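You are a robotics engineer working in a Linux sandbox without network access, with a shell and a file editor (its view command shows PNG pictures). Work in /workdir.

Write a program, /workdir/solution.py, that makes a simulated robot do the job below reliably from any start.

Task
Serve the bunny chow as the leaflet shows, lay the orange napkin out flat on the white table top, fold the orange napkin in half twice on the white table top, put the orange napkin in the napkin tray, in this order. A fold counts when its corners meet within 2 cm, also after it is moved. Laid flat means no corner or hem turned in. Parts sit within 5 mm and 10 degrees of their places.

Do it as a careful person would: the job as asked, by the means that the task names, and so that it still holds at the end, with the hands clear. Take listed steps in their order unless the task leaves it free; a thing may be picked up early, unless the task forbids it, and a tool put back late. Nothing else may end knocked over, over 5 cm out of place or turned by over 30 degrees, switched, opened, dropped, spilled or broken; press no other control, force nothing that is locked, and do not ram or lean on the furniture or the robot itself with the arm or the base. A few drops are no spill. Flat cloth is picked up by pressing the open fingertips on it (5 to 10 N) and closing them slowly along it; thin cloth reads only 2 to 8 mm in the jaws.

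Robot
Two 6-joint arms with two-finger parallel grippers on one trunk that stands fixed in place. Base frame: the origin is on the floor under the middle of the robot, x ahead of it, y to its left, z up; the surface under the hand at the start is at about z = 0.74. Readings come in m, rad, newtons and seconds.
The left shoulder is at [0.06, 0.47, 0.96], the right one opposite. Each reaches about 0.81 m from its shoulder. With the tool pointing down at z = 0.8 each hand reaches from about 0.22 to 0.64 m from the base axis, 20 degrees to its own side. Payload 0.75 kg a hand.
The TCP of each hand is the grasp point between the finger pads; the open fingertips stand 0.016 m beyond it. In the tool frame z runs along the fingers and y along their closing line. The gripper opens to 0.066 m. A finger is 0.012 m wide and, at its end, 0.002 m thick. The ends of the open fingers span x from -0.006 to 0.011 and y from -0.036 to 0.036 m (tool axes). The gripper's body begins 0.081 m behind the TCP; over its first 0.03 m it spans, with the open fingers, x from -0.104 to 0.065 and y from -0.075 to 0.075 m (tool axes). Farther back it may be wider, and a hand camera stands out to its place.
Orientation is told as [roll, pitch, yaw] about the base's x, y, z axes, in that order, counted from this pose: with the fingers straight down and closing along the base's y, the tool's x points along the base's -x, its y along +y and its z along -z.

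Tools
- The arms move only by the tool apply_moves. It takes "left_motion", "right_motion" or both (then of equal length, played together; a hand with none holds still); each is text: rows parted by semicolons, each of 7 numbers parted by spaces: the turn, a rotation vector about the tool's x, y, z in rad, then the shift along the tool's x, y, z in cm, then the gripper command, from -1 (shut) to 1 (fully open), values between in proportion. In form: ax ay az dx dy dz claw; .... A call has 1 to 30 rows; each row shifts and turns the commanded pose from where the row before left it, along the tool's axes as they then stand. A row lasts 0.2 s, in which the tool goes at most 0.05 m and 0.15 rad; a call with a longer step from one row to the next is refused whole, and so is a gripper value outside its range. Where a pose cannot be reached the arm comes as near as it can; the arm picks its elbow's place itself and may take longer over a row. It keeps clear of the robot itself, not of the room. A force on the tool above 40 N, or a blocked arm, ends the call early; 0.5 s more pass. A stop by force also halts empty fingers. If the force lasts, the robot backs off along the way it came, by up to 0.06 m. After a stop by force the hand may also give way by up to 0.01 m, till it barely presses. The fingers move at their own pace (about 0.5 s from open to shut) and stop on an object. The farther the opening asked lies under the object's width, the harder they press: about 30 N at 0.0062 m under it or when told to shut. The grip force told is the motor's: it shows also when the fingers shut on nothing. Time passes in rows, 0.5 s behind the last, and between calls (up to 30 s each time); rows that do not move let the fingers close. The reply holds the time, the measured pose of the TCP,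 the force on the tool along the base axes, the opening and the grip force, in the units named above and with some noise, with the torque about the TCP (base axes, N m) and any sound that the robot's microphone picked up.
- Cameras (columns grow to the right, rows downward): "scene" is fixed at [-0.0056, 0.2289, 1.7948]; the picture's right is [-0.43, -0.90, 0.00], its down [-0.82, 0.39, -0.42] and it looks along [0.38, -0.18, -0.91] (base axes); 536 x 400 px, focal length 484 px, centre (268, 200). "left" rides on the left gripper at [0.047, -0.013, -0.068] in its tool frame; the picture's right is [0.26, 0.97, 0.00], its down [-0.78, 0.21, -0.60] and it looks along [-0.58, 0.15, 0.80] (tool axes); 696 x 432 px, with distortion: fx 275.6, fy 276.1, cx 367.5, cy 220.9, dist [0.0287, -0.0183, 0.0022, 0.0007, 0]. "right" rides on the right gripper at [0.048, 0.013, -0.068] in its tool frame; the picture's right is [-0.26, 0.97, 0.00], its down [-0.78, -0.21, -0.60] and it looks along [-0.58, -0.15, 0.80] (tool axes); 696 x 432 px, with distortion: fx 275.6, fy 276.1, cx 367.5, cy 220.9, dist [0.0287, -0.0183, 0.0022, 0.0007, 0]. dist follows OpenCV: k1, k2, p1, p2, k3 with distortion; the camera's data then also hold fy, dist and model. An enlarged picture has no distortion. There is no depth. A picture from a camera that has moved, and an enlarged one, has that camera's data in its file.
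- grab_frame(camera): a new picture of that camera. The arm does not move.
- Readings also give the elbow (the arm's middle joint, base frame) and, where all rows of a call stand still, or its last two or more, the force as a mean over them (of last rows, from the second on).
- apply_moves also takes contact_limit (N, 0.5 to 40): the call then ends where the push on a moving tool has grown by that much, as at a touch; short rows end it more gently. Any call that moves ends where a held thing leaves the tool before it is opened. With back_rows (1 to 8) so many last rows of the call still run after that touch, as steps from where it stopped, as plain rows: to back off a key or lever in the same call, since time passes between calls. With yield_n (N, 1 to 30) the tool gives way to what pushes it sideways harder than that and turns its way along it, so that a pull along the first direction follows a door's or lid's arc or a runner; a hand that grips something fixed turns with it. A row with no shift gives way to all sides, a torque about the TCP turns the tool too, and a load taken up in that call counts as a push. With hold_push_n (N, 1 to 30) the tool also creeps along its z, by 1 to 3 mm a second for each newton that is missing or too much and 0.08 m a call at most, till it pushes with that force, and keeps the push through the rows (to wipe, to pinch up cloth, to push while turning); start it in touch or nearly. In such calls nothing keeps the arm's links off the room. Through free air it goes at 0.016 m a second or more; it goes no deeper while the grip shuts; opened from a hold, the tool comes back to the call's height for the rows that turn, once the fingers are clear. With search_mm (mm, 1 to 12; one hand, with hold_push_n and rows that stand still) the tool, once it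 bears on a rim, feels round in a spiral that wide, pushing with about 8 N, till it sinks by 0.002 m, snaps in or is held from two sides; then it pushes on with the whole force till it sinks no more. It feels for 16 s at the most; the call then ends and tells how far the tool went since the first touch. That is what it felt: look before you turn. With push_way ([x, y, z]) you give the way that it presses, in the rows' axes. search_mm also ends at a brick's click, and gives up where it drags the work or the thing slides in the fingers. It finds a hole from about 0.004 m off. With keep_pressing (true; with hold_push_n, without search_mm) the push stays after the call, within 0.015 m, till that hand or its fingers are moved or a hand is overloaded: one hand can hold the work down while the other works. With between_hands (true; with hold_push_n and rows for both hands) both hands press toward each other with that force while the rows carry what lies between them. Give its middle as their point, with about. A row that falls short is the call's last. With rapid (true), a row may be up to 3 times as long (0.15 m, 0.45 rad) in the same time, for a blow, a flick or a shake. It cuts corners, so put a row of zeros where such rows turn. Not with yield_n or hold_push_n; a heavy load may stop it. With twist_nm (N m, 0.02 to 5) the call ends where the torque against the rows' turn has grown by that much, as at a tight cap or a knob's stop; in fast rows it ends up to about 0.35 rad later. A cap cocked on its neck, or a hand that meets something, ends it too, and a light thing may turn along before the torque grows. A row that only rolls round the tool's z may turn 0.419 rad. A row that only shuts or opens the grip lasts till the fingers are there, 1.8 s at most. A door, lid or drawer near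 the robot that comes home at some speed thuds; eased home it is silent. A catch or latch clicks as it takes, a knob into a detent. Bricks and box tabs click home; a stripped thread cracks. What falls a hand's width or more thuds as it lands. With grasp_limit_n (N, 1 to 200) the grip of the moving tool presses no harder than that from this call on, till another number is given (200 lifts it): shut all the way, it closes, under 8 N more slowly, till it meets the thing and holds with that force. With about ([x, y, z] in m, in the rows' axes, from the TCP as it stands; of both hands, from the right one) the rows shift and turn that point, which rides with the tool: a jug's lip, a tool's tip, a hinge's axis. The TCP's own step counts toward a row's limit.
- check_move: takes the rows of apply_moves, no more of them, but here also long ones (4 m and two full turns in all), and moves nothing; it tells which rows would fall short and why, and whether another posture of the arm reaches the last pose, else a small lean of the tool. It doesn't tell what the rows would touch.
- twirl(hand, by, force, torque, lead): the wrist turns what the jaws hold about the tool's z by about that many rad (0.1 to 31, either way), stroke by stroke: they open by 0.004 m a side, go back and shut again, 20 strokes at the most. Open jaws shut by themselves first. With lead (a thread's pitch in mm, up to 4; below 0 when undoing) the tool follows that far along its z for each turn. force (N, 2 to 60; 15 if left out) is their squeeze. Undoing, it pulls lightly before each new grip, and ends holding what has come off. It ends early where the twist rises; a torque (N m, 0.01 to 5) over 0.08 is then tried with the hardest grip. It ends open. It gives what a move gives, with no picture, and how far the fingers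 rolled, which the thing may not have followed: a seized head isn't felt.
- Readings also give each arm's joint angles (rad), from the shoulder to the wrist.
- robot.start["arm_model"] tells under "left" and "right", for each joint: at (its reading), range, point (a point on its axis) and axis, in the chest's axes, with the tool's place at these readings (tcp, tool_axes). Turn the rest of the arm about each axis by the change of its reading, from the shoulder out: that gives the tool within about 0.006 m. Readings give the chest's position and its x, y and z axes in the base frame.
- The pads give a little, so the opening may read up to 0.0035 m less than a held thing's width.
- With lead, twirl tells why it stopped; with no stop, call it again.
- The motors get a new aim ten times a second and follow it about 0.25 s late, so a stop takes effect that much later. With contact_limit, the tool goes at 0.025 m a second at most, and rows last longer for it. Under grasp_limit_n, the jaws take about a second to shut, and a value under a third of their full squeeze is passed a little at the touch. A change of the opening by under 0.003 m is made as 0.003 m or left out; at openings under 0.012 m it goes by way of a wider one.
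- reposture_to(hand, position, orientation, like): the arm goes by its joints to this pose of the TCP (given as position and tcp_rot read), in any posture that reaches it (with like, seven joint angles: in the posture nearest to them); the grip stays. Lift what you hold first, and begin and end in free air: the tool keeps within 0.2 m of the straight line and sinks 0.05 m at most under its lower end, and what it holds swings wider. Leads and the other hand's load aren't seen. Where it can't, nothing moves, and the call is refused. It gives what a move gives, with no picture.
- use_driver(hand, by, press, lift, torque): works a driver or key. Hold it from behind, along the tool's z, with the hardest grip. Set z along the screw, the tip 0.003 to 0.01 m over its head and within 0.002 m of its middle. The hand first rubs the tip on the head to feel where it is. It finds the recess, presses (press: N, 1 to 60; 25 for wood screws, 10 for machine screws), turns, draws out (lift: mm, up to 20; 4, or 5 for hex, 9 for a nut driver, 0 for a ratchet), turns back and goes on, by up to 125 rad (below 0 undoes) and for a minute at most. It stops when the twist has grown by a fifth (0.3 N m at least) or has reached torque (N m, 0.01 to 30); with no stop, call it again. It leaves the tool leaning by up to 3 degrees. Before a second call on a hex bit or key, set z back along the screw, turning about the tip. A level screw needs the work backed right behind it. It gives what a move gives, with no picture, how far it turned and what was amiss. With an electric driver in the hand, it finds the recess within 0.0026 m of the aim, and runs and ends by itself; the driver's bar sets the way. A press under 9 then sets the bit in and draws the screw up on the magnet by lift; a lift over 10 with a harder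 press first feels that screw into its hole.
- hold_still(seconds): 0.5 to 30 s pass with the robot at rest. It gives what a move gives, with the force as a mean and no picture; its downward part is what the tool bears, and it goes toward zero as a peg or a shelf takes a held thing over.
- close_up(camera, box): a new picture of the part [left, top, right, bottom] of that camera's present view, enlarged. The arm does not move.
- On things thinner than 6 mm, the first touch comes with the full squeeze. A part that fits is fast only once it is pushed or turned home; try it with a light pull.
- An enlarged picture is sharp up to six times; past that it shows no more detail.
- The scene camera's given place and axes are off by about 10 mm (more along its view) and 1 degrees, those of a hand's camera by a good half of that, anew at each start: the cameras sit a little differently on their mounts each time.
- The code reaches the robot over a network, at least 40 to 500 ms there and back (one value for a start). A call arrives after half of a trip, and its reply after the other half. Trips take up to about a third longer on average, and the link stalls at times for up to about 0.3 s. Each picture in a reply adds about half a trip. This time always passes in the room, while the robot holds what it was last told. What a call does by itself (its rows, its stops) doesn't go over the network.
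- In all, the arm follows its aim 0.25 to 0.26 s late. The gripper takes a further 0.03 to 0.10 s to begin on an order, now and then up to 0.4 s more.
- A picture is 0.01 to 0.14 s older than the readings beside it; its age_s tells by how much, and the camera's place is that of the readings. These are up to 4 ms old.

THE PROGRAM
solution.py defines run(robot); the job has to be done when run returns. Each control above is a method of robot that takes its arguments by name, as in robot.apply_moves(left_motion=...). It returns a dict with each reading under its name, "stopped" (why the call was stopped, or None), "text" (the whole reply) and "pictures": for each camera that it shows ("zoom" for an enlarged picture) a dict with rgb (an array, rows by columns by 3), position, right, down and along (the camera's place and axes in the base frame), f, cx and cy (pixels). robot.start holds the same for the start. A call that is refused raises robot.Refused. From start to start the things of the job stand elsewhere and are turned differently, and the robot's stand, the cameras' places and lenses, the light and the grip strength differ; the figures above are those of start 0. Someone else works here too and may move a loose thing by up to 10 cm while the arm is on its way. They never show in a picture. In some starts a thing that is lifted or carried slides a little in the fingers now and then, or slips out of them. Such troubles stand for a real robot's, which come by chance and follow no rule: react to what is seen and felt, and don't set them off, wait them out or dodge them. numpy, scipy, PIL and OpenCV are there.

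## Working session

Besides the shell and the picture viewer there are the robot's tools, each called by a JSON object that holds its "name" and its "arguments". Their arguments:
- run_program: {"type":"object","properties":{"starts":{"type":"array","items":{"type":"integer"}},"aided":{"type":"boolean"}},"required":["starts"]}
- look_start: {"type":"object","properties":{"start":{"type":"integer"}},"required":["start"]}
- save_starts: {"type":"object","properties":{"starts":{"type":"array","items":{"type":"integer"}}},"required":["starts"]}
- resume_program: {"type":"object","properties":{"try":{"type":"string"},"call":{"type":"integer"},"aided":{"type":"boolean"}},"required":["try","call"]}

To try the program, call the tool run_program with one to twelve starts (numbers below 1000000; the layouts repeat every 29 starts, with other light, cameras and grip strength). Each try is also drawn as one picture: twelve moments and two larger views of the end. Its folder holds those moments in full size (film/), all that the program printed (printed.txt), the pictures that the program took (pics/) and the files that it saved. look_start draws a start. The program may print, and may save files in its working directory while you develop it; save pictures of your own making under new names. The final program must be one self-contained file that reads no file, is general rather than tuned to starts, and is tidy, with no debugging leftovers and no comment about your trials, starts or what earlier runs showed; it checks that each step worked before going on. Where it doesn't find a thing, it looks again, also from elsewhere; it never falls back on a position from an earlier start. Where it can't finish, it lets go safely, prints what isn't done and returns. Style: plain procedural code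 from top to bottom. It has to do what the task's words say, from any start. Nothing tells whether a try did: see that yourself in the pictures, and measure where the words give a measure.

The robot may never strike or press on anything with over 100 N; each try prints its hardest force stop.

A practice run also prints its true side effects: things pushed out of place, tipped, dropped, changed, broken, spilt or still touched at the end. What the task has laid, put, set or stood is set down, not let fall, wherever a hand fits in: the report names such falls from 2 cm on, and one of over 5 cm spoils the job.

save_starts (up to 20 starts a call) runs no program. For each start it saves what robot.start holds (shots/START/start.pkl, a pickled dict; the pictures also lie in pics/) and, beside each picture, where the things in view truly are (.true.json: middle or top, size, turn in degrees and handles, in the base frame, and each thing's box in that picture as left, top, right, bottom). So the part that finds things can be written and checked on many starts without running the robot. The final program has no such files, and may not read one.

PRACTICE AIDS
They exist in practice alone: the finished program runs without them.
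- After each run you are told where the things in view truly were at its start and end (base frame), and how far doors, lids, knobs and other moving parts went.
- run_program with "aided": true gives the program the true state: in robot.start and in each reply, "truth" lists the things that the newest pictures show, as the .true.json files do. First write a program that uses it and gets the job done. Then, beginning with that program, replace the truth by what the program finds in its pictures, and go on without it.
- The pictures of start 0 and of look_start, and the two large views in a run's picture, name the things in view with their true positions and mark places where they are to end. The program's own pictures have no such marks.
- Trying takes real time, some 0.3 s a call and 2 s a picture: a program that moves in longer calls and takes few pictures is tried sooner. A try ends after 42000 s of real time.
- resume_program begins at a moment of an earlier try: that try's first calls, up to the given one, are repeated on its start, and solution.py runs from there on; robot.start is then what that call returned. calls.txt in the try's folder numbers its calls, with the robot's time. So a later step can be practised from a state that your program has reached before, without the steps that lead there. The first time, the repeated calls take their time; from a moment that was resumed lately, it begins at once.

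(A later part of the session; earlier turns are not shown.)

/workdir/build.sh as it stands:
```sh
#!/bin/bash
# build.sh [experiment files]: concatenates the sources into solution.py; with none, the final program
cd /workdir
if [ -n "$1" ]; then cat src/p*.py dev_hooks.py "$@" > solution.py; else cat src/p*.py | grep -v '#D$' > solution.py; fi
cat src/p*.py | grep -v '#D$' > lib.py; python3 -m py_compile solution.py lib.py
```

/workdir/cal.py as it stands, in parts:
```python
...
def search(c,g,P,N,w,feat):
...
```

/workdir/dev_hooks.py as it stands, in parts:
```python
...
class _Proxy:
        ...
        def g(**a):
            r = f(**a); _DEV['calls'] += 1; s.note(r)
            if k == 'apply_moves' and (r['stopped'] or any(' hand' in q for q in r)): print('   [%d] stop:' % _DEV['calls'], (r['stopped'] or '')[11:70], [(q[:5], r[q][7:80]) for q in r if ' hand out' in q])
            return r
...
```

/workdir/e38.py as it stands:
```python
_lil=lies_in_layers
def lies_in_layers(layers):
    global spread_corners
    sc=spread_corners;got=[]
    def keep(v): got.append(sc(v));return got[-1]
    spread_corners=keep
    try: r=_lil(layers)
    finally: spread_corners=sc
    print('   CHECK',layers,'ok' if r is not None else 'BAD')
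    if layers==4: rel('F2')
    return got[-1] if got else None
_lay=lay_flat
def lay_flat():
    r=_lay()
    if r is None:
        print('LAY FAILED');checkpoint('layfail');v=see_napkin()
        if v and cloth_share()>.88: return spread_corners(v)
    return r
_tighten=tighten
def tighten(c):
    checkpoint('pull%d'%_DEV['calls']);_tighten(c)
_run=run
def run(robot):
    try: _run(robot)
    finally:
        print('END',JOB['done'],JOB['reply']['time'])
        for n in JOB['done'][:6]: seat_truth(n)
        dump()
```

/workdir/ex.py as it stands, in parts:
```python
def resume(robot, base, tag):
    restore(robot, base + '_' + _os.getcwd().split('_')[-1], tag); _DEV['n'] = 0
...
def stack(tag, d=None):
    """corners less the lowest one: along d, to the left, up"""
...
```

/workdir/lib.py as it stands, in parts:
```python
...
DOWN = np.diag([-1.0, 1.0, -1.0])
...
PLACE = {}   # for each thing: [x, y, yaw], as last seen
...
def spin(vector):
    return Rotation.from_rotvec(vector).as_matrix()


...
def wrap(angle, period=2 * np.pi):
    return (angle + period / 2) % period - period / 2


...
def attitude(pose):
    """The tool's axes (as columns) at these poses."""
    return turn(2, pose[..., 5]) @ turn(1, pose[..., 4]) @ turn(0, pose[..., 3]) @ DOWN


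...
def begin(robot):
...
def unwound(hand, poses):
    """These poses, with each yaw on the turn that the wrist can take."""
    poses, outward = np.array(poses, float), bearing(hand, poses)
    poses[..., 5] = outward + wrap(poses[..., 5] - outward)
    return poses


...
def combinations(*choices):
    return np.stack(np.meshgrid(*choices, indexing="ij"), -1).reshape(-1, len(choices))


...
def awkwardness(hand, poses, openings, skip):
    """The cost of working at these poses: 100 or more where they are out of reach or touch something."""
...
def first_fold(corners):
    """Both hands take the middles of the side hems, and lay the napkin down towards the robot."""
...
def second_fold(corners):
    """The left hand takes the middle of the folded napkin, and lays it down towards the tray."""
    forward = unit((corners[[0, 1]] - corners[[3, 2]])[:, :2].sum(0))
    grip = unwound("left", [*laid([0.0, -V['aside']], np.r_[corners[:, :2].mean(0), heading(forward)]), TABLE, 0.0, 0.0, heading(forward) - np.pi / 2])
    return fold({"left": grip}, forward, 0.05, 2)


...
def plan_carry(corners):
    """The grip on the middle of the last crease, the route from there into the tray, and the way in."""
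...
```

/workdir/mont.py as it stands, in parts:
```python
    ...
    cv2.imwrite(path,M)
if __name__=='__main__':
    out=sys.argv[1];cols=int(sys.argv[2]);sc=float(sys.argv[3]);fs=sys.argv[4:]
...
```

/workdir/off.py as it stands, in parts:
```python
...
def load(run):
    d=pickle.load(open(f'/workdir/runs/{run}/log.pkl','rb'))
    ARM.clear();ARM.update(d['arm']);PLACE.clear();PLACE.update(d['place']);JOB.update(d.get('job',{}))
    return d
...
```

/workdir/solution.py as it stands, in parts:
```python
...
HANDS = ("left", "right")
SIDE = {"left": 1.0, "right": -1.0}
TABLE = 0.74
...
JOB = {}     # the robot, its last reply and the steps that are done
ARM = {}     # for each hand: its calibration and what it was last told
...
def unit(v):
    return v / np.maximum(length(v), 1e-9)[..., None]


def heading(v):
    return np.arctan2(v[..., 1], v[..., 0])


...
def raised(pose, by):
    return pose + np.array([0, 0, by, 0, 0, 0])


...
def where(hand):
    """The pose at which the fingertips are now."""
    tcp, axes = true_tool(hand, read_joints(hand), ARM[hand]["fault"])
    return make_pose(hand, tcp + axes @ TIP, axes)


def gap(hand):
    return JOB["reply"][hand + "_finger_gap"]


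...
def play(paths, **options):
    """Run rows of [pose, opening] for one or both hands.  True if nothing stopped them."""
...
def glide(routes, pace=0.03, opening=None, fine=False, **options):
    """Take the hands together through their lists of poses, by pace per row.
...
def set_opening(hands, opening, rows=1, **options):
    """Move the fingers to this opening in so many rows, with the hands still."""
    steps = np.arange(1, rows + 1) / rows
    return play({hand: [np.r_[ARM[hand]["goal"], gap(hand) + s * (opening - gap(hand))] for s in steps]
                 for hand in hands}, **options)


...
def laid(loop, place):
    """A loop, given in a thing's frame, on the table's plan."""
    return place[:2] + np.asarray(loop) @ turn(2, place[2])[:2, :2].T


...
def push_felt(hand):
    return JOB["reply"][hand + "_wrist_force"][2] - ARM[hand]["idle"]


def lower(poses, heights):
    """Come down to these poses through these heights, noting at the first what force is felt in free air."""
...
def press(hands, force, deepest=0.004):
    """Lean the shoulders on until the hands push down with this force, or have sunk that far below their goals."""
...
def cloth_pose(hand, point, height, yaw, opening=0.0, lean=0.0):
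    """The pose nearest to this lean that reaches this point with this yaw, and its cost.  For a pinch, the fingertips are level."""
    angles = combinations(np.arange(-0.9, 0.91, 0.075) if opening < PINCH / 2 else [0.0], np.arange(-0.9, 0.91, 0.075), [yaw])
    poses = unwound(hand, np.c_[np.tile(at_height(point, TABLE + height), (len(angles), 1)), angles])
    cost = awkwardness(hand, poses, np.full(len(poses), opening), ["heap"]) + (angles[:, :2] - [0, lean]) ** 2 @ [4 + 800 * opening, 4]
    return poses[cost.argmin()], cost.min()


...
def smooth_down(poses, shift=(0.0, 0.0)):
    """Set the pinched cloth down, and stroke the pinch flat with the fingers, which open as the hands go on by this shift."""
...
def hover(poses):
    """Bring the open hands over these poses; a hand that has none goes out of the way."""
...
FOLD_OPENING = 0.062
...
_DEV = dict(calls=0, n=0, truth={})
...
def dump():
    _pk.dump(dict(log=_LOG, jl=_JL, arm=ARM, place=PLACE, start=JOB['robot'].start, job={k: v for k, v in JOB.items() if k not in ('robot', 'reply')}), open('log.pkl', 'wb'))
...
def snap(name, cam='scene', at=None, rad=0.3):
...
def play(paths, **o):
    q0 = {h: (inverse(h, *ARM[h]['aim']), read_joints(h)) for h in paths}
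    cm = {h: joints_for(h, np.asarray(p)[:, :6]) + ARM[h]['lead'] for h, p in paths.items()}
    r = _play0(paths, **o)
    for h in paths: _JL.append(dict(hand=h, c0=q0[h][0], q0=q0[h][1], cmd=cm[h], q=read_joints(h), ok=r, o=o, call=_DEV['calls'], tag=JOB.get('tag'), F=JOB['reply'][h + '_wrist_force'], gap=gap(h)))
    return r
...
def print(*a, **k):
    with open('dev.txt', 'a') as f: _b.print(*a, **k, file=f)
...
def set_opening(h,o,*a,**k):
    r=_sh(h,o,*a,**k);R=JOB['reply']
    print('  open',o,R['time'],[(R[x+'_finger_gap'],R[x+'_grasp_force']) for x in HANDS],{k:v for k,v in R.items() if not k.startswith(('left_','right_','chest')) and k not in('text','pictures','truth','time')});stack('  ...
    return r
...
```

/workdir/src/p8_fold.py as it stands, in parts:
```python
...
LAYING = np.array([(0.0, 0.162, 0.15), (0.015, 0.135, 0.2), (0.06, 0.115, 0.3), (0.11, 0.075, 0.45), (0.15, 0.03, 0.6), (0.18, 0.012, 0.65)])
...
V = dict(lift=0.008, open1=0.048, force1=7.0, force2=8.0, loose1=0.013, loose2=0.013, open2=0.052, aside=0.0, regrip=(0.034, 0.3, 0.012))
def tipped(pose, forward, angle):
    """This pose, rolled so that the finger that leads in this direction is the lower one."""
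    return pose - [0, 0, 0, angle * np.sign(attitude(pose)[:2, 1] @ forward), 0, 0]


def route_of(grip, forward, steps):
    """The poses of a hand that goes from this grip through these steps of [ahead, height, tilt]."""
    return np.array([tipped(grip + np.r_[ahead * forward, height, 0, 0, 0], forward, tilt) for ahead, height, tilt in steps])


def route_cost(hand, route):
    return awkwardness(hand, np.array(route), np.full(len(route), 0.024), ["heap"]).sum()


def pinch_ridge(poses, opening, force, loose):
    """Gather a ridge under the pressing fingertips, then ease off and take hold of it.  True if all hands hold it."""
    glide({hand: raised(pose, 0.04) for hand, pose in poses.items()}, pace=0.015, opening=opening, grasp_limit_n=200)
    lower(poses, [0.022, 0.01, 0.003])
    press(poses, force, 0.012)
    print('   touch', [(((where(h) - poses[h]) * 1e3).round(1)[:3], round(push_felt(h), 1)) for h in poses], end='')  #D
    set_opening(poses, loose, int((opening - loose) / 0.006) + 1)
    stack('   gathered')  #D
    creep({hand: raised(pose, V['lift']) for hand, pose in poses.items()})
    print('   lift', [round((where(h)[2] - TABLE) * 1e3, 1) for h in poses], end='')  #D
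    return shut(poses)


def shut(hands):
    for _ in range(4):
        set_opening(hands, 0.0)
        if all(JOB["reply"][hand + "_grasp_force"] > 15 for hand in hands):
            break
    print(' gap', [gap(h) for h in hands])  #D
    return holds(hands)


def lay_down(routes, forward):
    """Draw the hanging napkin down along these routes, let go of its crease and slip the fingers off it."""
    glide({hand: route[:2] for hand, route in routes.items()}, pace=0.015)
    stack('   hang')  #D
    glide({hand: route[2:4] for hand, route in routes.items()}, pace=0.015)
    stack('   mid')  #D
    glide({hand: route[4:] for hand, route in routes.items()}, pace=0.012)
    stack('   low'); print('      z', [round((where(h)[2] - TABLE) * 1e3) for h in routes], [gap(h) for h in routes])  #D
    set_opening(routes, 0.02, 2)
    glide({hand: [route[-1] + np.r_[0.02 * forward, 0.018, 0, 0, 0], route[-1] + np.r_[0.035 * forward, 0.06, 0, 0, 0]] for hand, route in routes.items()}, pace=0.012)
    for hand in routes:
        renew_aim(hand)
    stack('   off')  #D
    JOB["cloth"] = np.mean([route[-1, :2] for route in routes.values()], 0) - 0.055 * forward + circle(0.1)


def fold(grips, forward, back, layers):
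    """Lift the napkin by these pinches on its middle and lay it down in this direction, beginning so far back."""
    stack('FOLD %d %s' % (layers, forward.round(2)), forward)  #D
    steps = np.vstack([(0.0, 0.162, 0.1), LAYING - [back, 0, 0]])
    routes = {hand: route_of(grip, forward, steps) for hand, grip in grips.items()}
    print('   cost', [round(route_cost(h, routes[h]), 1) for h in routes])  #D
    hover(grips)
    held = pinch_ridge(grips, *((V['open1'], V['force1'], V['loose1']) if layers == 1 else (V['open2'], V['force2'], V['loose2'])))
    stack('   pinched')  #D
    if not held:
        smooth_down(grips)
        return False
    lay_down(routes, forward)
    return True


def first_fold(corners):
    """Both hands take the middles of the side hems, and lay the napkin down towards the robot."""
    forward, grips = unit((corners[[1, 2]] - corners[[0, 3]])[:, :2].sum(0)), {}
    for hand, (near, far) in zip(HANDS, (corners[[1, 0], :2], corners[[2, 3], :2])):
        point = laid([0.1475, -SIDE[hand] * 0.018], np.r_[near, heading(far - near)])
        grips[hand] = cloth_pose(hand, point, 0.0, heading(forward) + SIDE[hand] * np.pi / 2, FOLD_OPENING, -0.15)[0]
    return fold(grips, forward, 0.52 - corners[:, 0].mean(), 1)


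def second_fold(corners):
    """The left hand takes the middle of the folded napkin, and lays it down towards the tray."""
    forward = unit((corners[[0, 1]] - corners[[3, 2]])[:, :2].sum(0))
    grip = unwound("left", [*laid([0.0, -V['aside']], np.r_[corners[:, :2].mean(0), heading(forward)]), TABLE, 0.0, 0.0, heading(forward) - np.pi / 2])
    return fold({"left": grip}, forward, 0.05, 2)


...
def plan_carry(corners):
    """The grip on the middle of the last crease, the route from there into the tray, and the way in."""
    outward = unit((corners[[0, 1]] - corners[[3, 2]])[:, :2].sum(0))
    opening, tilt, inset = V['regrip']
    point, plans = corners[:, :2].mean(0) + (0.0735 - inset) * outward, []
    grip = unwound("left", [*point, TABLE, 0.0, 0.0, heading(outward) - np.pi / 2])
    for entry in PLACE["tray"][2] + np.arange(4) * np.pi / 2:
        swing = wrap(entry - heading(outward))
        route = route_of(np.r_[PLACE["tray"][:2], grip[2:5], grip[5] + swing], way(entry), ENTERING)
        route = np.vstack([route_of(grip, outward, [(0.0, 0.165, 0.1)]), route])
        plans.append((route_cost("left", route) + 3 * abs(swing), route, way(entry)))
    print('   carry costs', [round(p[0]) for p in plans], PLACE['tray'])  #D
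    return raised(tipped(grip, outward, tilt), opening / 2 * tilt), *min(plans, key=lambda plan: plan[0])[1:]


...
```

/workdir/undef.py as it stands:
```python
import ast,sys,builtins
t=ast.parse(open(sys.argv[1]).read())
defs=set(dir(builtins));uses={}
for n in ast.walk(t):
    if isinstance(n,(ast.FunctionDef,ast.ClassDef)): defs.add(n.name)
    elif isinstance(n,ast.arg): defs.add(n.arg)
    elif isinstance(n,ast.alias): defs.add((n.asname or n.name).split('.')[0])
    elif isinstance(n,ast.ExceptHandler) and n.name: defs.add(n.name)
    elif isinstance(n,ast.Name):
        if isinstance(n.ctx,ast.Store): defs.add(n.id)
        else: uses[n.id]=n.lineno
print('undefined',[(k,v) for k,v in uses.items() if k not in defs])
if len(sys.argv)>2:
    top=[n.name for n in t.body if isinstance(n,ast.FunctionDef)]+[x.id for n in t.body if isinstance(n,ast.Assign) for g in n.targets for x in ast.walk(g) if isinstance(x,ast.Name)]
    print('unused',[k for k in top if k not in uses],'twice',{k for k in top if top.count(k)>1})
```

```bash
cd /workdir && cat > e41.py <<'E'
def info(tag):
    R=JOB['reply'];print('   ',tag,'t %.1f'%(R['time']-_DEV.get('t',0)),[(R[x+'_finger_gap'],R[x+'_grasp_force'],round((where(x)[2]-TABLE)*1e3,1)) for x in HANDS]);_DEV['t']=R['time'];stack('       ')
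def run(robot):
    resume(robot,'111','flat')
    corners=JOB['Q']
    forward, grips = unit((corners[[1, 2]] - corners[[0, 3]])[:, :2].sum(0)), {}
    stack('F',forward)
    try:
      for k,at in enumerate((0.1475,0.10,0.2,0.06)):
        for hand, (near, far) in zip(HANDS, (corners[[1, 0], :2], corners[[2, 3], :2])):
            point = laid([at, -SIDE[hand] * 0.018], np.r_[near, heading(far - near)])
            grips[hand] = cloth_pose(hand, point, 0.0, heading(forward) + SIDE[hand] * np.pi / 2, FOLD_OPENING, -0.15)[0]
        poses=grips
        if k==0: hover(poses)
        glide({hand: raised(pose, 0.04) for hand, pose in poses.items()}, pace=0.015, opening=.048, grasp_limit_n=200)
        lower(poses, [0.022, 0.01, 0.003]); press(poses, 7, 0.012); info('pressed %d'%k)
        if k==0:
            set_opening(poses,0.0,8);info('8 still rows');print(JOB['reply']['text'])
        if k==1:
            play({h:[np.r_[raised(ARM[h]['goal'],0.0002*(i%2)),o] for i,o in enumerate(list(np.linspace(.042,0,8))+[0,0])] for h in poses});info('moving rows')
        if k==2:
            set_opening(poses,0.015,6);info('loose')
            play({h:[np.r_[raised(poses[h],z),o] for z,o in ((.006,.015),(.009,.012),(.012,0),(.013,0),(.014,0))] for h in poses});info('rise and shut')
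        if k==3:
            set_opening(poses,0.015,6);info('loose')
            set_opening(poses,0.0);info('shut');print(JOB['reply']['text'])
        glide({h:raised(p,.02) for h,p in poses.items()},pace=.01);info('lifted')
        smooth_down(poses);info('smoothed')
    finally: dump()
E
./build.sh ex.py e41.py && python3 undef.py solution.py
```

```text
undefined []
```

{"name": "resume_program", "arguments": {"try": "111_start14", "call": 325, "aided": true}}

```text
start 14: the program ran to its end; ended at 595 s after 55 calls; force stops 0; side effects: none; picture: runs/120_start14/film.png
truly, at the start (base frame, m): serving board middle [0.342, -0.11, 0.748], turned -89.0 degrees; curry-filled loaf middle [0.513, -0.287, 0.77], turned -31.0 degrees; bread plug middle [0.606, -0.083, 0.752], turned 174.0 degrees; sambal spoon middle [0.574, 0.01, 0.746], turned -164.0 degrees; carrot sambal dish middle [0.433, -0.435, 0.756], turned -149.0 degrees; chutney dish middle [0.612, -0.211, 0.756], turned -106.0 degrees; raita dish middle [0.633, -0.367, 0.756], turned -51.0 degrees; orange napkin middle [0.487, 0.172, 0.758], its own corners [[0.466, 0.178, 0.74], [0.434, 0.091, 0.757], [0.5, 0.05, 0.741], [0.572, 0.255, 0.741]], 31% lying open; white table top top [0.556, 0.04, 0.74], turned -90.0 degrees; tray top [0.516, 0.475, 0.745], turned -113.0 degrees
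truly, at the end (base frame, m): serving board middle [0.362, -0.278, 0.748], turned -85.0 degrees; curry-filled loaf middle [0.355, -0.216, 0.779], turned 95.0 degrees; sambal spoon middle [0.311, -0.321, 0.755], turned -83.0 degrees; carrot sambal dish middle [0.413, -0.285, 0.765], turned 125.0 degrees; chutney dish middle [0.418, -0.349, 0.765], turned -126.0 degrees; raita dish middle [0.361, -0.322, 0.765], turned -51.0 degrees; orange napkin middle [0.437, 0.025, 0.743], its own corners [[0.332, 0.182, 0.748], [0.312, -0.104, 0.741], [0.531, -0.141, 0.741], [0.57, 0.147, 0.741]], 79% lying open; white table top top [0.556, 0.04, 0.74], turned -90.0 degrees; tray top [0.516, 0.475, 0.745], turned -113.0 degrees; napkin tray middle [0.516, 0.475, 0.754], turned -113.0 degrees; leaflet middle [0.765, -0.085, 0.873], turned -92.0 degrees
```

```bash
cd /workdir && cat $(ls -d runs/* | tail -1)/dev.txt | cut -c1-250
```

```text
F 2>1: -286,-2,0 3>0: -292,-5,0 | z 1 top 8 
    pressed 0 t 503.5 [(0.0475, 0.1, np.float64(2.8)), (0.0478, 0.0, np.float64(2.6))]
        2>1: -284,-3,0 3>0: -292,-5,0 | z 1 top 8 
    8 still rows t 4.6 [(0.0018, 32.8, np.float64(2.8)), (0.0018, 33.6, np.float64(2.6))]
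        2>1: -238,5,0 3>0: -260,4,0 | z 1 top 26 
time: 508.1
left_position: [0.4402, 0.1642, 0.7573]
left_tcp_rot: [-0.018, -0.106, -1.576]
left_wrist_force: [-0.2, 1.1, 9.7]
left_mean force: [-1.25, 0.87, 9.51]
left_torque: [0.13, 0.11, 0.0]
left_finger_gap: 0.0018
left_grasp_force: 32.8
left_joint angles: [0.639, 0.73, 0.0, 1.52, 0.127, 0.848, -1.021]
left_elbow: [0.2559, 0.3239, 1.1441]
right_position: [0.4513, -0.091, 0.7578]
right_tcp_rot: [-0.019, -0.15, 1.627]
right_wrist_force: [-1.9, -1.4, 9.9]
right_mean force: [-3.59, -3.24, 9.62]
right_torque: [-0.14, 0.08, 0.05]
right_finger_gap: 0.0018
right_grasp_force: 33.6
right_joint angles: [0.731, 0.859, 0.0, 1.255, 0.131, 0.923, -0.97]
right_elbow: [0.2581, -0.2919, 1.111]
left joints allow a turn about the tool's z of: [1.92, -4.014]
right joints allow a turn about the tool's z of: [4.014, -2.094]
chest position: [-0.0002, -0.0, 0.9599]
chest axes: [[1.0, 0.0, 0.0003], [0.0, 1.0, 0.0], [-0.0003, 0.0, 1.0]]
    lifted t 1.0 [(0.0018, 32.8, np.float64(3.7)), (0.0018, 33.5, np.float64(3.0))]
        2>1: -236,6,0 3>0: -261,4,0 | z 1 top 17 
    smoothed t 10.4 [(0.0457, 0.0, np.float64(54.6)), (0.046, 0.0, np.float64(47.5))]
        2>1: -261,10,0 3>0: -261,8,0 | z 1 top 20 
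    pressed 1 t 7.8 [(0.0457, 0.7, np.float64(2.6)), (0.0485, 0.2, np.float64(2.0))]
        2>1: -259,8,0 3>0: -257,10,0 | z 1 top 21 
    moving rows t 8.5 [(0.0053, 4.9, np.float64(2.9)), (0.0088, 21.2, np.float64(2.1))]
        2>1: -231,13,0 3>0: -238,13,0 | z 1 top 19 
    lifted t 1.5 [(0.002, 33.4, np.float64(6.2)), (0.002, 32.9, np.float64(4.3))]
        2>1: -215,25,0 3>0: -241,30,0 | z 1 top 23 
    smoothed t 6.6 [(0.046, 0.1, np.float64(58.1)), (0.046, 0.0, np.float64(50.9))]
        2>1: -217,22,0 3>0: -244,24,0 | z 1 top 25 
    pressed 2 t 9.6 [(0.049, 0.2, np.float64(2.7)), (0.048, 0.1, np.float64(3.5))]
        2>1: -220,21,0 3>0: -244,24,0 | z 1 top 25 
    loose t 2.9 [(0.014, 0.4, np.float64(2.9)), (0.0135, 0.7, np.float64(3.4))]
        2>1: -199,19,10 3>0: -238,30,0 | z 1 top 25 
    rise and shut t 1.6 [(0.0015, 32.9, np.float64(2.9)), (0.0027, 4.7, np.float64(3.7))]
        2>1: -190,22,7 3>0: -230,28,0 | z 1 top 21 
    lifted t 0.8 [(0.0015, 33.3, np.float64(2.9)), (0.0025, 4.4, np.float64(3.7))]
        2>1: -190,26,6 3>0: -227,31,0 | z 1 top 21 
    smoothed t 11.5 [(0.046, 0.0, np.float64(52.8)), (0.0462, 0.2, np.float64(45.6))]
        2>1: -212,31,0 3>0: -237,37,0 | z 1 top 19 
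    pressed 3 t 8.5 [(0.0457, 0.1, np.float64(2.4)), (0.046, 0.0, np.float64(2.3))]
        2>1: -207,30,-1 3>0: -233,37,-1 | z 2 top 18 
    loose t 7.8 [(0.0145, 3.1, np.float64(2.5)), (0.0135, 0.9, np.float64(2.4))]
        2>1: -191,30,1 3>0: -227,34,-5 | z 1 top 18 
    shut t 1.3 [(0.002, 33.3, np.float64(2.6)), (0.0018, 32.8, np.float64(2.4))]
        2>1: -194,32,0 3>0: -219,35,0 | z 1 top 18 
time: 587.9
left_position: [0.3562, 0.161, 0.7572]
left_tcp_rot: [-0.011, -0.115, -1.58]
left_wrist_force: [1.1, 0.2, 8.1]
left_mean force: [-0.02, 0.62, 8.91]
left_torque: [0.13, 0.14, -0.01]
left_finger_gap: 0.002
left_grasp_force: 33.3
left_joint angles: [0.764, 0.576, 0.0, 1.834, 0.148, 0.665, -0.93]
left_elbow: [0.214, 0.3219, 1.1789]
right_position: [0.3642, -0.0918, 0.7576]
right_tcp_rot: [-0.011, -0.077, 1.637]
right_wrist_force: [-4.4, -5.0, 4.0]
right_mean force: [-4.56, -5.16, 4.67]
right_torque: [0.0, 0.0, -0.01]
right_finger_gap: 0.0018
right_grasp_force: 32.8
right_joint angles: [0.874, 0.714, 0.0, 1.546, 0.061, 0.82, -0.803]
right_elbow: [0.2149, -0.2851, 1.1479]
left joints allow a turn about the tool's z of: [2.094, -4.014]
right joints allow a turn about the tool's z of: [3.84, -2.269]
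chest position: [-0.0001, -0.0, 0.9599]
chest axes: [[1.0, 0.0, 0.0001], [0.0, 1.0, 0.0], [-0.0001, 0.0, 1.0]]
    lifted t 1.0 [(0.002, 32.6, np.float64(8.5)), (0.0018, 32.7, np.float64(3.0))]
        2>1: -205,34,-2 3>0: -228,38,-6 | z 3 top 21 
    smoothed t 6.3 [(0.046, 0.1, np.float64(61.1)), (0.0457, 0.2, np.float64(52.7))]
        2>1: -218,40,0 3>0: -237,38,-7 | z 1 top 18 
```

```bash
cd /workdir && python3 - <<'E'
import re
s=open('src/p8_fold.py').read()
s=s.replace('''    """This pose, rolled so that the finger that leads in this direction is the lower one."""
    return pose - [0, 0, 0, angle * np.sign(attitude(pose)[:2, 1] @ forward), 0, 0]
''','''    """This pose, with the hand leaning over in this direction."""
    angles = Rotation.from_matrix(spin(angle * np.r_[-forward[1], forward[0], 0.0]) @ attitude(pose) @ DOWN).as_euler("xyz")
    return np.r_[pose[:3], pose[3:] + wrap(angles - pose[3:])]
''')
s=s.replace('''def fold(grips, forward, back, layers):
    """Lift the napkin by these pinches on its middle and lay it down in this direction, beginning so far back."""
    stack('FOLD %d %s' % (layers, forward.round(2)), forward)  #D
    steps = np.vstack([(0.0, 0.162, 0.1), LAYING - [back, 0, 0]])
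    routes = {hand: route_of(grip, forward, steps) for hand, grip in grips.items()}
    print('   cost', [round(route_cost(h, routes[h]), 1) for h in routes])  #D
''','''def laying_route(grip, forward, back):
    """Up from this grip, so far back, and down in this direction."""
    return route_of(grip, forward, np.vstack([(0.0, 0.162, 0.1), LAYING - [back, 0, 0]]))


def fold(grips, forward, back, layers):
    """Lift the napkin by these pinches on its middle and lay it down in this direction, beginning so far back."""
    stack('FOLD %d %s' % (layers, forward.round(2)), forward)  #D
    routes = {hand: laying_route(grip, forward, back) for hand, grip in grips.items()}
    print('   cost', [round(route_cost(h, routes[h]), 1) for h in routes], [g.round(2) for g in grips.values()], round(back, 2))  #D
''')
s=s.replace('''    grip = unwound("left", [*laid([0.0, -V['aside']], np.r_[corners[:, :2].mean(0), heading(forward)]), TABLE, 0.0, 0.0, heading(forward) - np.pi / 2])
    return fold({"left": grip}, forward, 0.05, 2)
''','''    point, plans = laid([0.0, -V['aside']], np.r_[corners[:, :2].mean(0), heading(forward)]), []
    for lean, back in combinations([0.0, -0.15, -0.3, -0.45], [0.05, 0.025, 0.0]):
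        grip = unwound("left", [*point, TABLE, 0.0, lean, heading(forward) - np.pi / 2])
        plans.append((route_cost("left", [grip, *laying_route(grip, forward, back)]) - 4 * lean - 10 * back, grip, back))
    _, grip, back = min(plans, key=lambda plan: plan[0])
    return fold({"left": grip}, forward, back, 2)
''')
open('src/p8_fold.py','w').write(s)
E
grep -n "def awkwardness" -A14 src/*.py; grep -n "def napkin_spot" -A25 src/*.py; grep -n '"tray"' src/p2_sight.py src/p3_survey.py | head; python3 - <<'E'
import json,glob,numpy as np
for s in range(29):
    f=glob.glob('/workdir/shots/%d/**/*scene*.true.json'%s,recursive=True)[0];d=json.load(open(f))
    d=d if isinstance(d,list) else d.get('things',d)
    t=[x for x in d if 'napkin tray' in x['name']]
    print(s,[(x['centre'],x['yaw']) for x in t],end='; ')
E
```

```text
src/p5_serve.py:107:def awkwardness(hand, poses, openings, skip):
src/p5_serve.py-108-    """The cost of working at these poses: 100 or more where they are out of reach or touch something."""
src/p5_serve.py-109-    cost = np.maximum(strain(hand, poses), strain(hand, backed(poses, HOVER)) / 2) + strain(hand, raised(poses, HOVER)) // 100 * 2
src/p5_serve.py-110-    cost[cost >= 50] = 200.0
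src/p5_serve.py-111-    for opening in np.unique(openings):
src/p5_serve.py-112-        these = (cost < 50) & (openings == opening)
src/p5_serve.py-113-        room = np.minimum(*(clearance(p[these], hand_points(opening), skip) for p in (poses, backed(poses, 0.025))))
src/p5_serve.py-114-        cost[these] += np.clip(1 - room / 0.014, 0, 9) ** 2 * 6 + 100 * (room < 0)
src/p5_serve.py-115-    return cost
src/p5_serve.py-116-
src/p5_serve.py-117-
src/p5_serve.py-118-def seat_choices(name):
src/p5_serve.py-119-    """Rows of the turns about the vertical, and about the spoon's handle, that a part may have over its seat."""
src/p5_serve.py-120-    turns = np.arange(0, 2 * np.pi, PERIOD.get(name, np.pi / 12))
src/p5_serve.py-121-    return combinations(turns, np.arange(-0.4, 0.41, 0.1) if name == "spoon" else [0.0])
src/p6_board.py:8:def napkin_spot():
src/p6_board.py-9-    """The middle of the place where the napkin is to be spread: before the leaflet, beside the tray."""
src/p6_board.py-10-    farthest = PLACE["leaflet"][0] if "leaflet" in PLACE else JOB["edge"] + 0.41
src/p6_board.py-11-    x = min(max(JOB["edge"] + 0.185, 0.42), farthest - 0.185)
src/p6_board.py-12-    return np.array([max(x, 0.365), min(0.03, outline("tray")[:, 1].min() - 0.19)])
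src/p6_board.py-13-
src/p6_board.py-14-
src/p6_board.py-15-def see_board():
src/p6_board.py-16-    """Measure the board, looking farther around where it has been moved."""
src/p6_board.py-17-    hand = nearer_hand(PLACE["board"])
src/p6_board.py-18-    for distance, reach in ((0.3, 0.04), (0.36, 0.14)):
src/p6_board.py-19-        view = look_at(hand, PLACE["board"], distance)
src/p6_board.py-20-        if measure(view, "board", 0.0) or measure(view, "board", reach):
src/p6_board.py-21-            return True
src/p6_board.py-22-    return False
src/p6_board.py-23-
src/p6_board.py-24-
src/p6_board.py-25-def push_poses(hand, sign):
src/p6_board.py-26-    """Leaning poses with both fingertips at the side of the board from which it is pushed to the left (1) or right (-1)."""
src/p6_board.py-27-    yaw = PLACE["board"][2]
src/p6_board.py-28-    push = sign * np.pi / 2 + wrap(yaw - sign * np.pi / 2, np.pi / 2)
src/p6_board.py-29-    touch = PLACE["board"][:2] - SIZE["board"][int(abs(np.cos(push - yaw)) < 0.7)] * way(push)
src/p6_board.py-30-    return unwound(hand, [[*touch, TABLE + 0.007, 0.0, -lean * np.cos(flip), push + flip]
src/p6_board.py-31-                          for lean in np.arange(0.2, 1.05, 0.1) for flip in (0.0, np.pi)])
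src/p6_board.py-32-
src/p6_board.py-33-
src/p2_sight.py:195:SIZE = {"board": (0.112, 0.083, 0.01, BOARD_TOP), "tray": (0.1025, 0.1025, 0.012, 0.028),
src/p2_sight.py:200:PERIOD = {"board": np.pi, "tray": np.pi / 2, "loaf": np.pi, "plug": np.pi, "spoon": 2 * np.pi}
src/p2_sight.py:206:          "tray": [[(FOOTPRINT["tray"] * 0.976, 0.001), (FOOTPRINT["tray"], 0.026)]],
src/p2_sight.py:224:    if name == "tray":
src/p2_sight.py:313:         "tray": ("pale wood", 0.02, [FOOTPRINT["tray"]], "table", 0.025),
src/p2_sight.py:325:    step = 0.004 if name in ("board", "tray") else 0.002
src/p2_sight.py:377:    if fit["share"] < 0.5 or fit["met"] * fit["share"] < (30 if name in ("board", "tray") else 18):
src/p3_survey.py:78:    for name, period, floor in (("board", np.pi, [0.0003] * 3 + [0.002] * 3), ("tray", np.pi / 2, [0.001] * 3 + [0.006] * 3)):
src/p3_survey.py:130:    for name in ("board", "tray"):
src/p3_survey.py:151:    for plan in ({"right": ("board", 6), "left": ("tray", 4)}, {"left": ("board", 4)}):
0 [([0.389, 0.428, 0.754], -78.0)]; 1 [([0.38, 0.401, 0.754], -88.0)]; 2 [([0.346, 0.463, 0.754], -79.0)]; 3 [([0.365, 0.44, 0.754], -117.0)]; 4 [([0.449, 0.347, 0.754], -73.0)]; 5 [([0.428, 0.373, 0.754], -123.0)]; 6 []; 7 [([0.343, 0.558, 0.754], -71.0)]; 8 [([0.357, 0.433, 0.754], -79.0)]; 9 [([0.358, 0.328, 0.754], -99.0)]; 10 []; 11 [([0.355, 0.346, 0.754], -91.0)]; 12 [([0.466, 0.298, 0.754], -106.0)]; 13 [([0.331, 0.303, 0.754], -92.0)]; 14 []; 15 [([0.355, 0.514, 0.754], -108.0)]; 16 [([0.321, 0.474, 0.754], -82.0)]; 17 [([0.432, 0.474, 0.754], -102.0)]; 18 [([0.313, 0.453, 0.754], -93.0)]; 19 []; 20 [([0.461, 0.447, 0.754], -60.0)]; 21 [([0.424, 0.349, 0.754], -119.0)]; 22 [([0.304, 0.348, 0.754], -91.0)]; 23 [([0.443, 0.449, 0.754], -110.0)]; 24 [([0.371, 0.346,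 0.754], -53.0)]; 25 [([0.403, 0.452, 0.754], -67.0)]; 26 [([0.311, 0.446, 0.754], -88.0)]; 27 [([0.362, 0.382, 0.754], -80.0)]; 28 []; 
```

```bash
cd /workdir && ./build.sh ex.py e38.py && ls runs/*/log.pkl | wc -l && python3 - <<'E'
import glob,re
seen={}
for f in sorted(glob.glob('/workdir/runs/*/dev.txt')):
    t=open(f).read();m=re.search(r'NAPKIN spot (.*)',t)
    if m: seen[int(f.split('start')[1].split('/')[0])%29]=m.group(1)
for k in sorted(seen): print(k,seen[k])
E
python3 - <<'E'
import json,glob,numpy as np
for s in range(29):
    T={}
    for f in glob.glob('/workdir/shots/%d/**/*.true.json'%s,recursive=True):
        d=json.load(open(f));d=d if isinstance(d,list) else d.get('things',d)
        for x in d: T[x['name']]=x
    if s==0: print(T['white table top'],T.get('leaflet'))
    print(s,[(k[:7],x.get('centre'),x.get('yaw')) for k,x in T.items() if k in('napkin tray','leaflet','white table top')])
E
```

```text
133
0 [0.42 0.03] 0.18400000000000008 [ 0.6165 -0.157  -0.028 ] [0.3809 0.4343 0.2224]
1 [0.42 0.03] 0.22300000000000011 [ 0.6686 -0.1465 -0.02  ] [0.3745 0.4037 0.034 ]
2 [0.42 0.03] 0.18100000000000008 [ 0.6141 -0.1525  0.02  ] [0.3471 0.465  0.2003]
3 [0.3668 0.03  ] 0.18100000000000008 [ 0.5518 -0.127   0.036 ] [0.3635 0.4411 1.0866]
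4 [0.42 0.03] 0.1990000000000001 [ 0.6165 -0.1555  0.028 ] [0.4489 0.3461 0.3003]
5 [0.42 0.03] 0.22900000000000012 [ 0.6611 -0.2455  0.044 ] [0.4275 0.376  1.0005]
6 [0.465 0.03 ] 0.28000000000000014 [ 0.7149 -0.136   0.028 ] [0.4958 0.5109 1.4922]
7 [0.42 0.03] 0.17500000000000007 [ 0.6106 -0.016  -0.004 ] [0.3345 0.5624 0.3407]
8 [0.42 0.03] 0.18100000000000008 [ 0.6099 -0.157  -0.02  ]
9 [0.365  0.0191] 0.17800000000000007 [ 0.5408 -0.2155 -0.004 ] [0.36   0.3249 1.41  ]
10 [0.42 0.03] 0.22900000000000012 [ 0.6466 -0.187  -0.108 ] [0.4958 0.5071 1.5174]
11 [0.42 0.03] 0.22600000000000012 [ 0.6575 -0.1345 -0.012 ] [ 0.3534  0.3431 -0.0258]
12 [ 0.42   -0.0108] 0.22900000000000012 [ 0.6547 -0.229   0.012 ] [0.4626 0.3029 1.2946]
13 [0.4018 0.011 ] 0.18100000000000008 [ 0.5868 -0.082  -0.084 ] [0.3236 0.3063 1.5392]
14 [0.42 0.03] 0.23200000000000012 [ 0.6677 -0.0865 -0.036 ] [0.5226 0.4716 1.1638]
15 [0.3901 0.03  ] 0.19000000000000009 [ 0.5751 -0.0715  0.028 ] [0.3586 0.5183 1.2518]
16 [0.4089 0.03  ] 0.1960000000000001 [ 0.5939 -0.028   0.14  ] [0.3266 0.4735 0.1447]
17 [0.42 0.03] 0.22300000000000011 [ 0.6299 -0.0865 -0.124 ] [0.4343 0.4679 1.3439]Traceback (most recent call last):
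  File "<stdin>", line 7, in <module>
KeyError: 'white table top'
```

```bash
cd /workdir && cat > costs.py <<'E'
import glob,re,pickle,json,sys
exec(open('lib.py').read())
np.set_printoptions(precision=2,suppress=True,linewidth=200)
class R: start=pickle.load(open('shots/0/start.pkl','rb'))
begin(R)
seen={}
for f in sorted(glob.glob('/workdir/runs/*/dev.txt')):
    t=open(f).read();m=re.search(r'NAPKIN spot \[(.*?)\] (\S+) \[(.*?)\] \[(.*?)\]',t)
    if m: seen[int(f.split('start')[1].split('/')[0])%29]=[np.array(g.split(),float) for g in m.groups()]
got={}
def fold(grips,forward,back,layers):
    got['c']=[round(route_cost(h,[g,*laying_route(g,forward,back)]),1) for h,g in grips.items()];got['lean']=[round(g[4],2) for g in grips.values()];got['back']=back
    got['end']=np.mean([laying_route(g,forward,back)[-1,:2] for g in grips.values()],0)
def sq(c,a,b): return np.array([c+[a,b],c+[-a,b],c+[-a,-b],c+[a,-b]])
if __name__=='__main__':
  for k in sorted(seen):
    spot,edge,PLACE['leaflet'],PLACE['tray']=seen[k]
    first_fold(sq(spot+[.01,0],.147,.147));o='%2d spot %s tray %s F1 %s %s'%(k,spot,PLACE['tray'],got['c'],got['lean'])
    second_fold(sq(got['end']+[.07,0],.07,.147));o+=' F2 %s %s %.3f'%(got['c'],got['lean'],got['back'])
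    grip,route,entry=plan_carry(sq(got['end']-[0,.07],.07,.07))
    print(o.replace('np.float64',''),'grip',round(route_cost('left',[grip])),'entry',entry,awkwardness('left',route,np.full(len(route),.024),['heap']).round())
E
python3 costs.py
```

```text
 0 spot [0.42 0.03] tray [0.38 0.43 0.22] F1 [(0.1), (0.0)] [(-0.15), (-0.15)] F2 [(0.1)] [(-0.15)] 0.050 grip 0 entry [-0.22  0.98] [  0.   0.   0.   0.   0.   1. 116.]
 1 spot [0.42 0.03] tray [0.37 0.4  0.03] F1 [(0.1), (0.0)] [(-0.15), (-0.15)] F2 [(0.1)] [(-0.15)] 0.050 grip 0 entry [-0.03  1.  ] [  0.   0.   0.   0.   0.   1. 116.]
 2 spot [0.42 0.03] tray [0.35 0.47 0.2 ] F1 [(0.1), (0.0)] [(-0.15), (-0.15)] F2 [(0.1)] [(-0.15)] 0.050 grip 0 entry [-0.2   0.98] [  0.   0.   0.   0.   0.   1. 116.]
 3 spot [0.37 0.03] tray [0.36 0.44 1.09] F1 [(0.1), (0.0)] [(-0.15), (-0.15)] F2 [(0.1)] [(-0.15)] 0.050 grip 0 entry [0.47 0.89] [  0.   0.   0.   0.   0.   1. 116.]
 4 spot [0.42 0.03] tray [0.45 0.35 0.3 ] F1 [(0.1), (0.0)] [(-0.15), (-0.15)] F2 [(4.0)] [(-0.15)] 0.050 grip 0 entry [-0.3   0.96] [  0.   0.   0.   0.   0.   1. 116.]
 5 spot [0.42 0.03] tray [0.43 0.38 1.  ] F1 [(0.1), (0.0)] [(-0.15), (-0.15)] F2 [(1.7)] [(-0.15)] 0.050 grip 0 entry [0.54 0.84] [  0.   0.   0.   0.   0.   1. 116.]
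 6 spot [0.47 0.03] tray [0.5  0.51 1.49] F1 [(0.1), (0.0)] [(-0.15), (-0.15)] F2 [(0.1)] [(-0.15)] 0.050 grip 0 entry [0.08 1.  ] [  0.   0.   0.   0.   0.   1. 116.]
 7 spot [0.42 0.03] tray [0.33 0.56 0.34] F1 [(0.1), (0.0)] [(-0.15), (-0.15)] F2 [(0.1)] [(-0.15)] 0.050 grip 0 entry [-0.33  0.94] [  0.   0.   0.   0.   0.   1. 116.]
 9 spot [0.36 0.02] tray [0.36 0.32 1.41] F1 [(0.1), (0.0)] [(-0.15), (-0.15)] F2 [(6.4)] [(-0.15)] 0.050 grip 0 entry [0.16 0.99] [  0.   0.   0.   0.   0.   1. 116.]
10 spot [0.42 0.03] tray [0.5  0.51 1.52] F1 [(0.1), (0.0)] [(-0.15), (-0.15)] F2 [(0.1)] [(-0.15)] 0.050 grip 0 entry [0.05 1.  ] [  0.   0.   0.   0.   0.   1. 116.]
11 spot [0.42 0.03] tray [ 0.35  0.34 -0.03] F1 [(0.1), (0.0)] [(-0.15), (-0.15)] F2 [(4.0)] [(-0.15)] 0.050 grip 0 entry [0.03 1.  ] [  0.   0.   0.   0.   0.   1. 116.]
12 spot [ 0.42 -0.01] tray [0.46 0.3  1.29] F1 [(0.0), (0.0)] [(-0.15), (-0.15)] F2 [(7.2)] [(-0.15)] 0.025 grip 0 entry [0.27 0.96] [  0.   0.   0.   0.   0.   1. 116.]
13 spot [0.4  0.01] tray [0.32 0.31 1.54] F1 [(0.0), (0.0)] [(-0.15), (-0.15)] F2 [(6.8)] [(-0.15)] 0.050 grip 0 entry [0.03 1.  ] [  0.   0.   0.   0.   0.   1. 116.]
14 spot [0.42 0.03] tray [0.52 0.47 1.16] F1 [(0.1), (0.0)] [(-0.15), (-0.15)] F2 [(0.1)] [(-0.15)] 0.050 grip 0 entry [0.4  0.92] [  0.   0.   0.   0.   0.   1. 117.]
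15 spot [0.39 0.03] tray [0.36 0.52 1.25] F1 [(0.1), (0.0)] [(-0.15), (-0.15)] F2 [(0.1)] [(-0.15)] 0.050 grip 0 entry [0.31 0.95] [  0.   0.   0.   0.   0.   1. 116.]
16 spot [0.41 0.03] tray [0.33 0.47 0.14] F1 [(0.1), (0.0)] [(-0.15), (-0.15)] F2 [(0.1)] [(-0.15)] 0.050 grip 0 entry [-0.14  0.99] [  0.   0.   0.   0.   0.   1. 116.]
17 spot [0.42 0.03] tray [0.43 0.47 1.34] F1 [(0.1), (0.0)] [(-0.15), (-0.15)] F2 [(0.1)] [(-0.15)] 0.050 grip 0 entry [0.22 0.97] [  0.   0.   0.   0.   0.   1. 116.]
```

```bash
cd /workdir && python3 - <<'E'
s=open('src/p8_fold.py').read()
s=s.replace('''def route_cost(hand, route):
    return awkwardness(hand, np.array(route), np.full(len(route), 0.024), ["heap"]).sum()''','''def route_cost(hand, route, skip=()):
    return awkwardness(hand, np.array(route), np.full(len(route), 0.024), ["heap", *skip]).sum()''')
s=s.replace('route_cost("left", route) + 3','route_cost("left", route, ["tray"]) + 3')
s=s.replace("0.52 - corners[:, 0].mean(), 1)","min(0.52, JOB[\"spot\"][0] + 0.13) - corners[:, 0].mean(), 1)")
s=s.replace('''        set_opening(hands, 0.0)
''','''        t0 = JOB['reply']['time']  #D
        set_opening(hands, 0.0)
        print(' %.1fs' % (JOB['reply']['time'] - t0), end='')  #D
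''')
s=s.replace('''    set_opening(poses, loose, int((opening - loose) / 0.006) + 1)
''','''    t0 = JOB['reply']['time']  #D
    set_opening(poses, loose, int((opening - loose) / 0.006) + 1)
    print(' %.1fs' % (JOB['reply']['time'] - t0), [gap(h) for h in poses], end='')  #D
''')
s=s.replace("[(((where(h) - poses[h]) * 1e3).round(1)[:3], round(push_felt(h), 1)) for h in poses], end='')","*[(str(((where(h) - poses[h]) * 1e3).round()[:3].astype(int)) + ' %.0fN' % push_felt(h)) for h in poses], end='')")
s=s.replace("[round((where(h)[2] - TABLE) * 1e3, 1) for h in poses]","[round((where(h)[2] - TABLE) * 1e3) for h in poses]")
s=s.replace("[round(route_cost(h, routes[h]), 1) for h in routes], [g.round(2) for g in grips.values()]","[round(route_cost(h, routes[h])) for h in routes], *[g.round(2) for g in grips.values()]")
s=s.replace("    stack('   hang')  #D\n","    stack('   hang'); snap('hang', at=np.mean([where(h)[:3] for h in routes], 0) - [0, 0, .07], rad=.2)  #D\n")
open('src/p8_fold.py','w').write(s)
s=open('costs.py').read().replace("    first_fold(sq","    JOB['spot']=spot;first_fold(sq");open('costs.py','w').write(s)
E
cat > e42.py <<'E'
_S=int(_os.getcwd().split('start')[-1])
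V.update([dict(open2=.052),dict(open2=.064,loose2=.016)][_S%2]);V['aside']=[0,.025][_S//2%2]
print('VARIANT',V['open2'],V['aside'])
E
./build.sh ex.py e38.py e42.py && python3 undef.py solution.py && python3 costs.py | cut -c1-130
```

```text
undefined []
 0 spot [0.42 0.03] tray [0.38 0.43 0.22] F1 [(0.1), (0.0)] [(-0.15), (-0.15)] F2 [(0.1)] [(-0.15)] 0.050 grip 0 entry [-0.22  0.9
 1 spot [0.42 0.03] tray [0.37 0.4  0.03] F1 [(0.1), (0.0)] [(-0.15), (-0.15)] F2 [(0.1)] [(-0.15)] 0.050 grip 0 entry [-0.03  1. 
 2 spot [0.42 0.03] tray [0.35 0.47 0.2 ] F1 [(0.1), (0.0)] [(-0.15), (-0.15)] F2 [(0.1)] [(-0.15)] 0.050 grip 0 entry [-0.2   0.9
 3 spot [0.37 0.03] tray [0.36 0.44 1.09] F1 [(3.0), (3.0)] [(-0.15), (-0.15)] F2 [(0.2)] [(-0.15)] 0.050 grip 0 entry [0.47 0.89]
 4 spot [0.42 0.03] tray [0.45 0.35 0.3 ] F1 [(0.1), (0.0)] [(-0.15), (-0.15)] F2 [(4.0)] [(-0.15)] 0.050 grip 0 entry [-0.3   0.9
 5 spot [0.42 0.03] tray [0.43 0.38 1.  ] F1 [(0.1), (0.0)] [(-0.15), (-0.15)] F2 [(1.7)] [(-0.15)] 0.050 grip 0 entry [0.54 0.84]
 6 spot [0.47 0.03] tray [0.5  0.51 1.49] F1 [(0.1), (0.0)] [(-0.15), (-0.15)] F2 [(0.1)] [(-0.15)] 0.050 grip 0 entry [0.08 1.  ]
 7 spot [0.42 0.03] tray [0.33 0.56 0.34] F1 [(0.1), (0.0)] [(-0.15), (-0.15)] F2 [(0.1)] [(-0.15)] 0.050 grip 0 entry [-0.33  0.9
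 9 spot [0.36 0.02] tray [0.36 0.32 1.41] F1 [(3.0), (3.0)] [(-0.15), (-0.15)] F2 [(4.2)] [(-0.15)] 0.050 grip 0 entry [0.16 0.99]
10 spot [0.42 0.03] tray [0.5  0.51 1.52] F1 [(0.1), (0.0)] [(-0.15), (-0.15)] F2 [(0.1)] [(-0.15)] 0.050 grip 0 entry [0.05 1.  ]
11 spot [0.42 0.03] tray [ 0.35  0.34 -0.03] F1 [(0.1), (0.0)] [(-0.15), (-0.15)] F2 [(4.0)] [(-0.15)] 0.050 grip 0 entry [0.03 1.
12 spot [ 0.42 -0.01] tray [0.46 0.3  1.29] F1 [(0.0), (0.0)] [(-0.15), (-0.15)] F2 [(7.2)] [(-0.15)] 0.025 grip 0 entry [0.27 0.9
13 spot [0.4  0.01] tray [0.32 0.31 1.54] F1 [(0.0), (0.0)] [(-0.15), (-0.15)] F2 [(6.8)] [(-0.15)] 0.050 grip 0 entry [0.03 1.  ]
14 spot [0.42 0.03] tray [0.52 0.47 1.16] F1 [(0.1), (0.0)] [(-0.15), (-0.15)] F2 [(0.1)] [(-0.15)] 0.050 grip 0 entry [0.4  0.92]
15 spot [0.39 0.03] tray [0.36 0.52 1.25] F1 [(0.1), (0.0)] [(-0.15), (-0.15)] F2 [(0.1)] [(-0.15)] 0.050 grip 0 entry [0.31 0.95]
16 spot [0.41 0.03] tray [0.33 0.47 0.14] F1 [(0.1), (0.0)] [(-0.15), (-0.15)] F2 [(0.1)] [(-0.15)] 0.050 grip 0 entry [-0.14  0.9
17 spot [0.42 0.03] tray [0.43 0.47 1.34] F1 [(0.1), (0.0)] [(-0.15), (-0.15)] F2 [(0.1)] [(-0.15)] 0.050 grip 0 entry [0.22 0.97]
```

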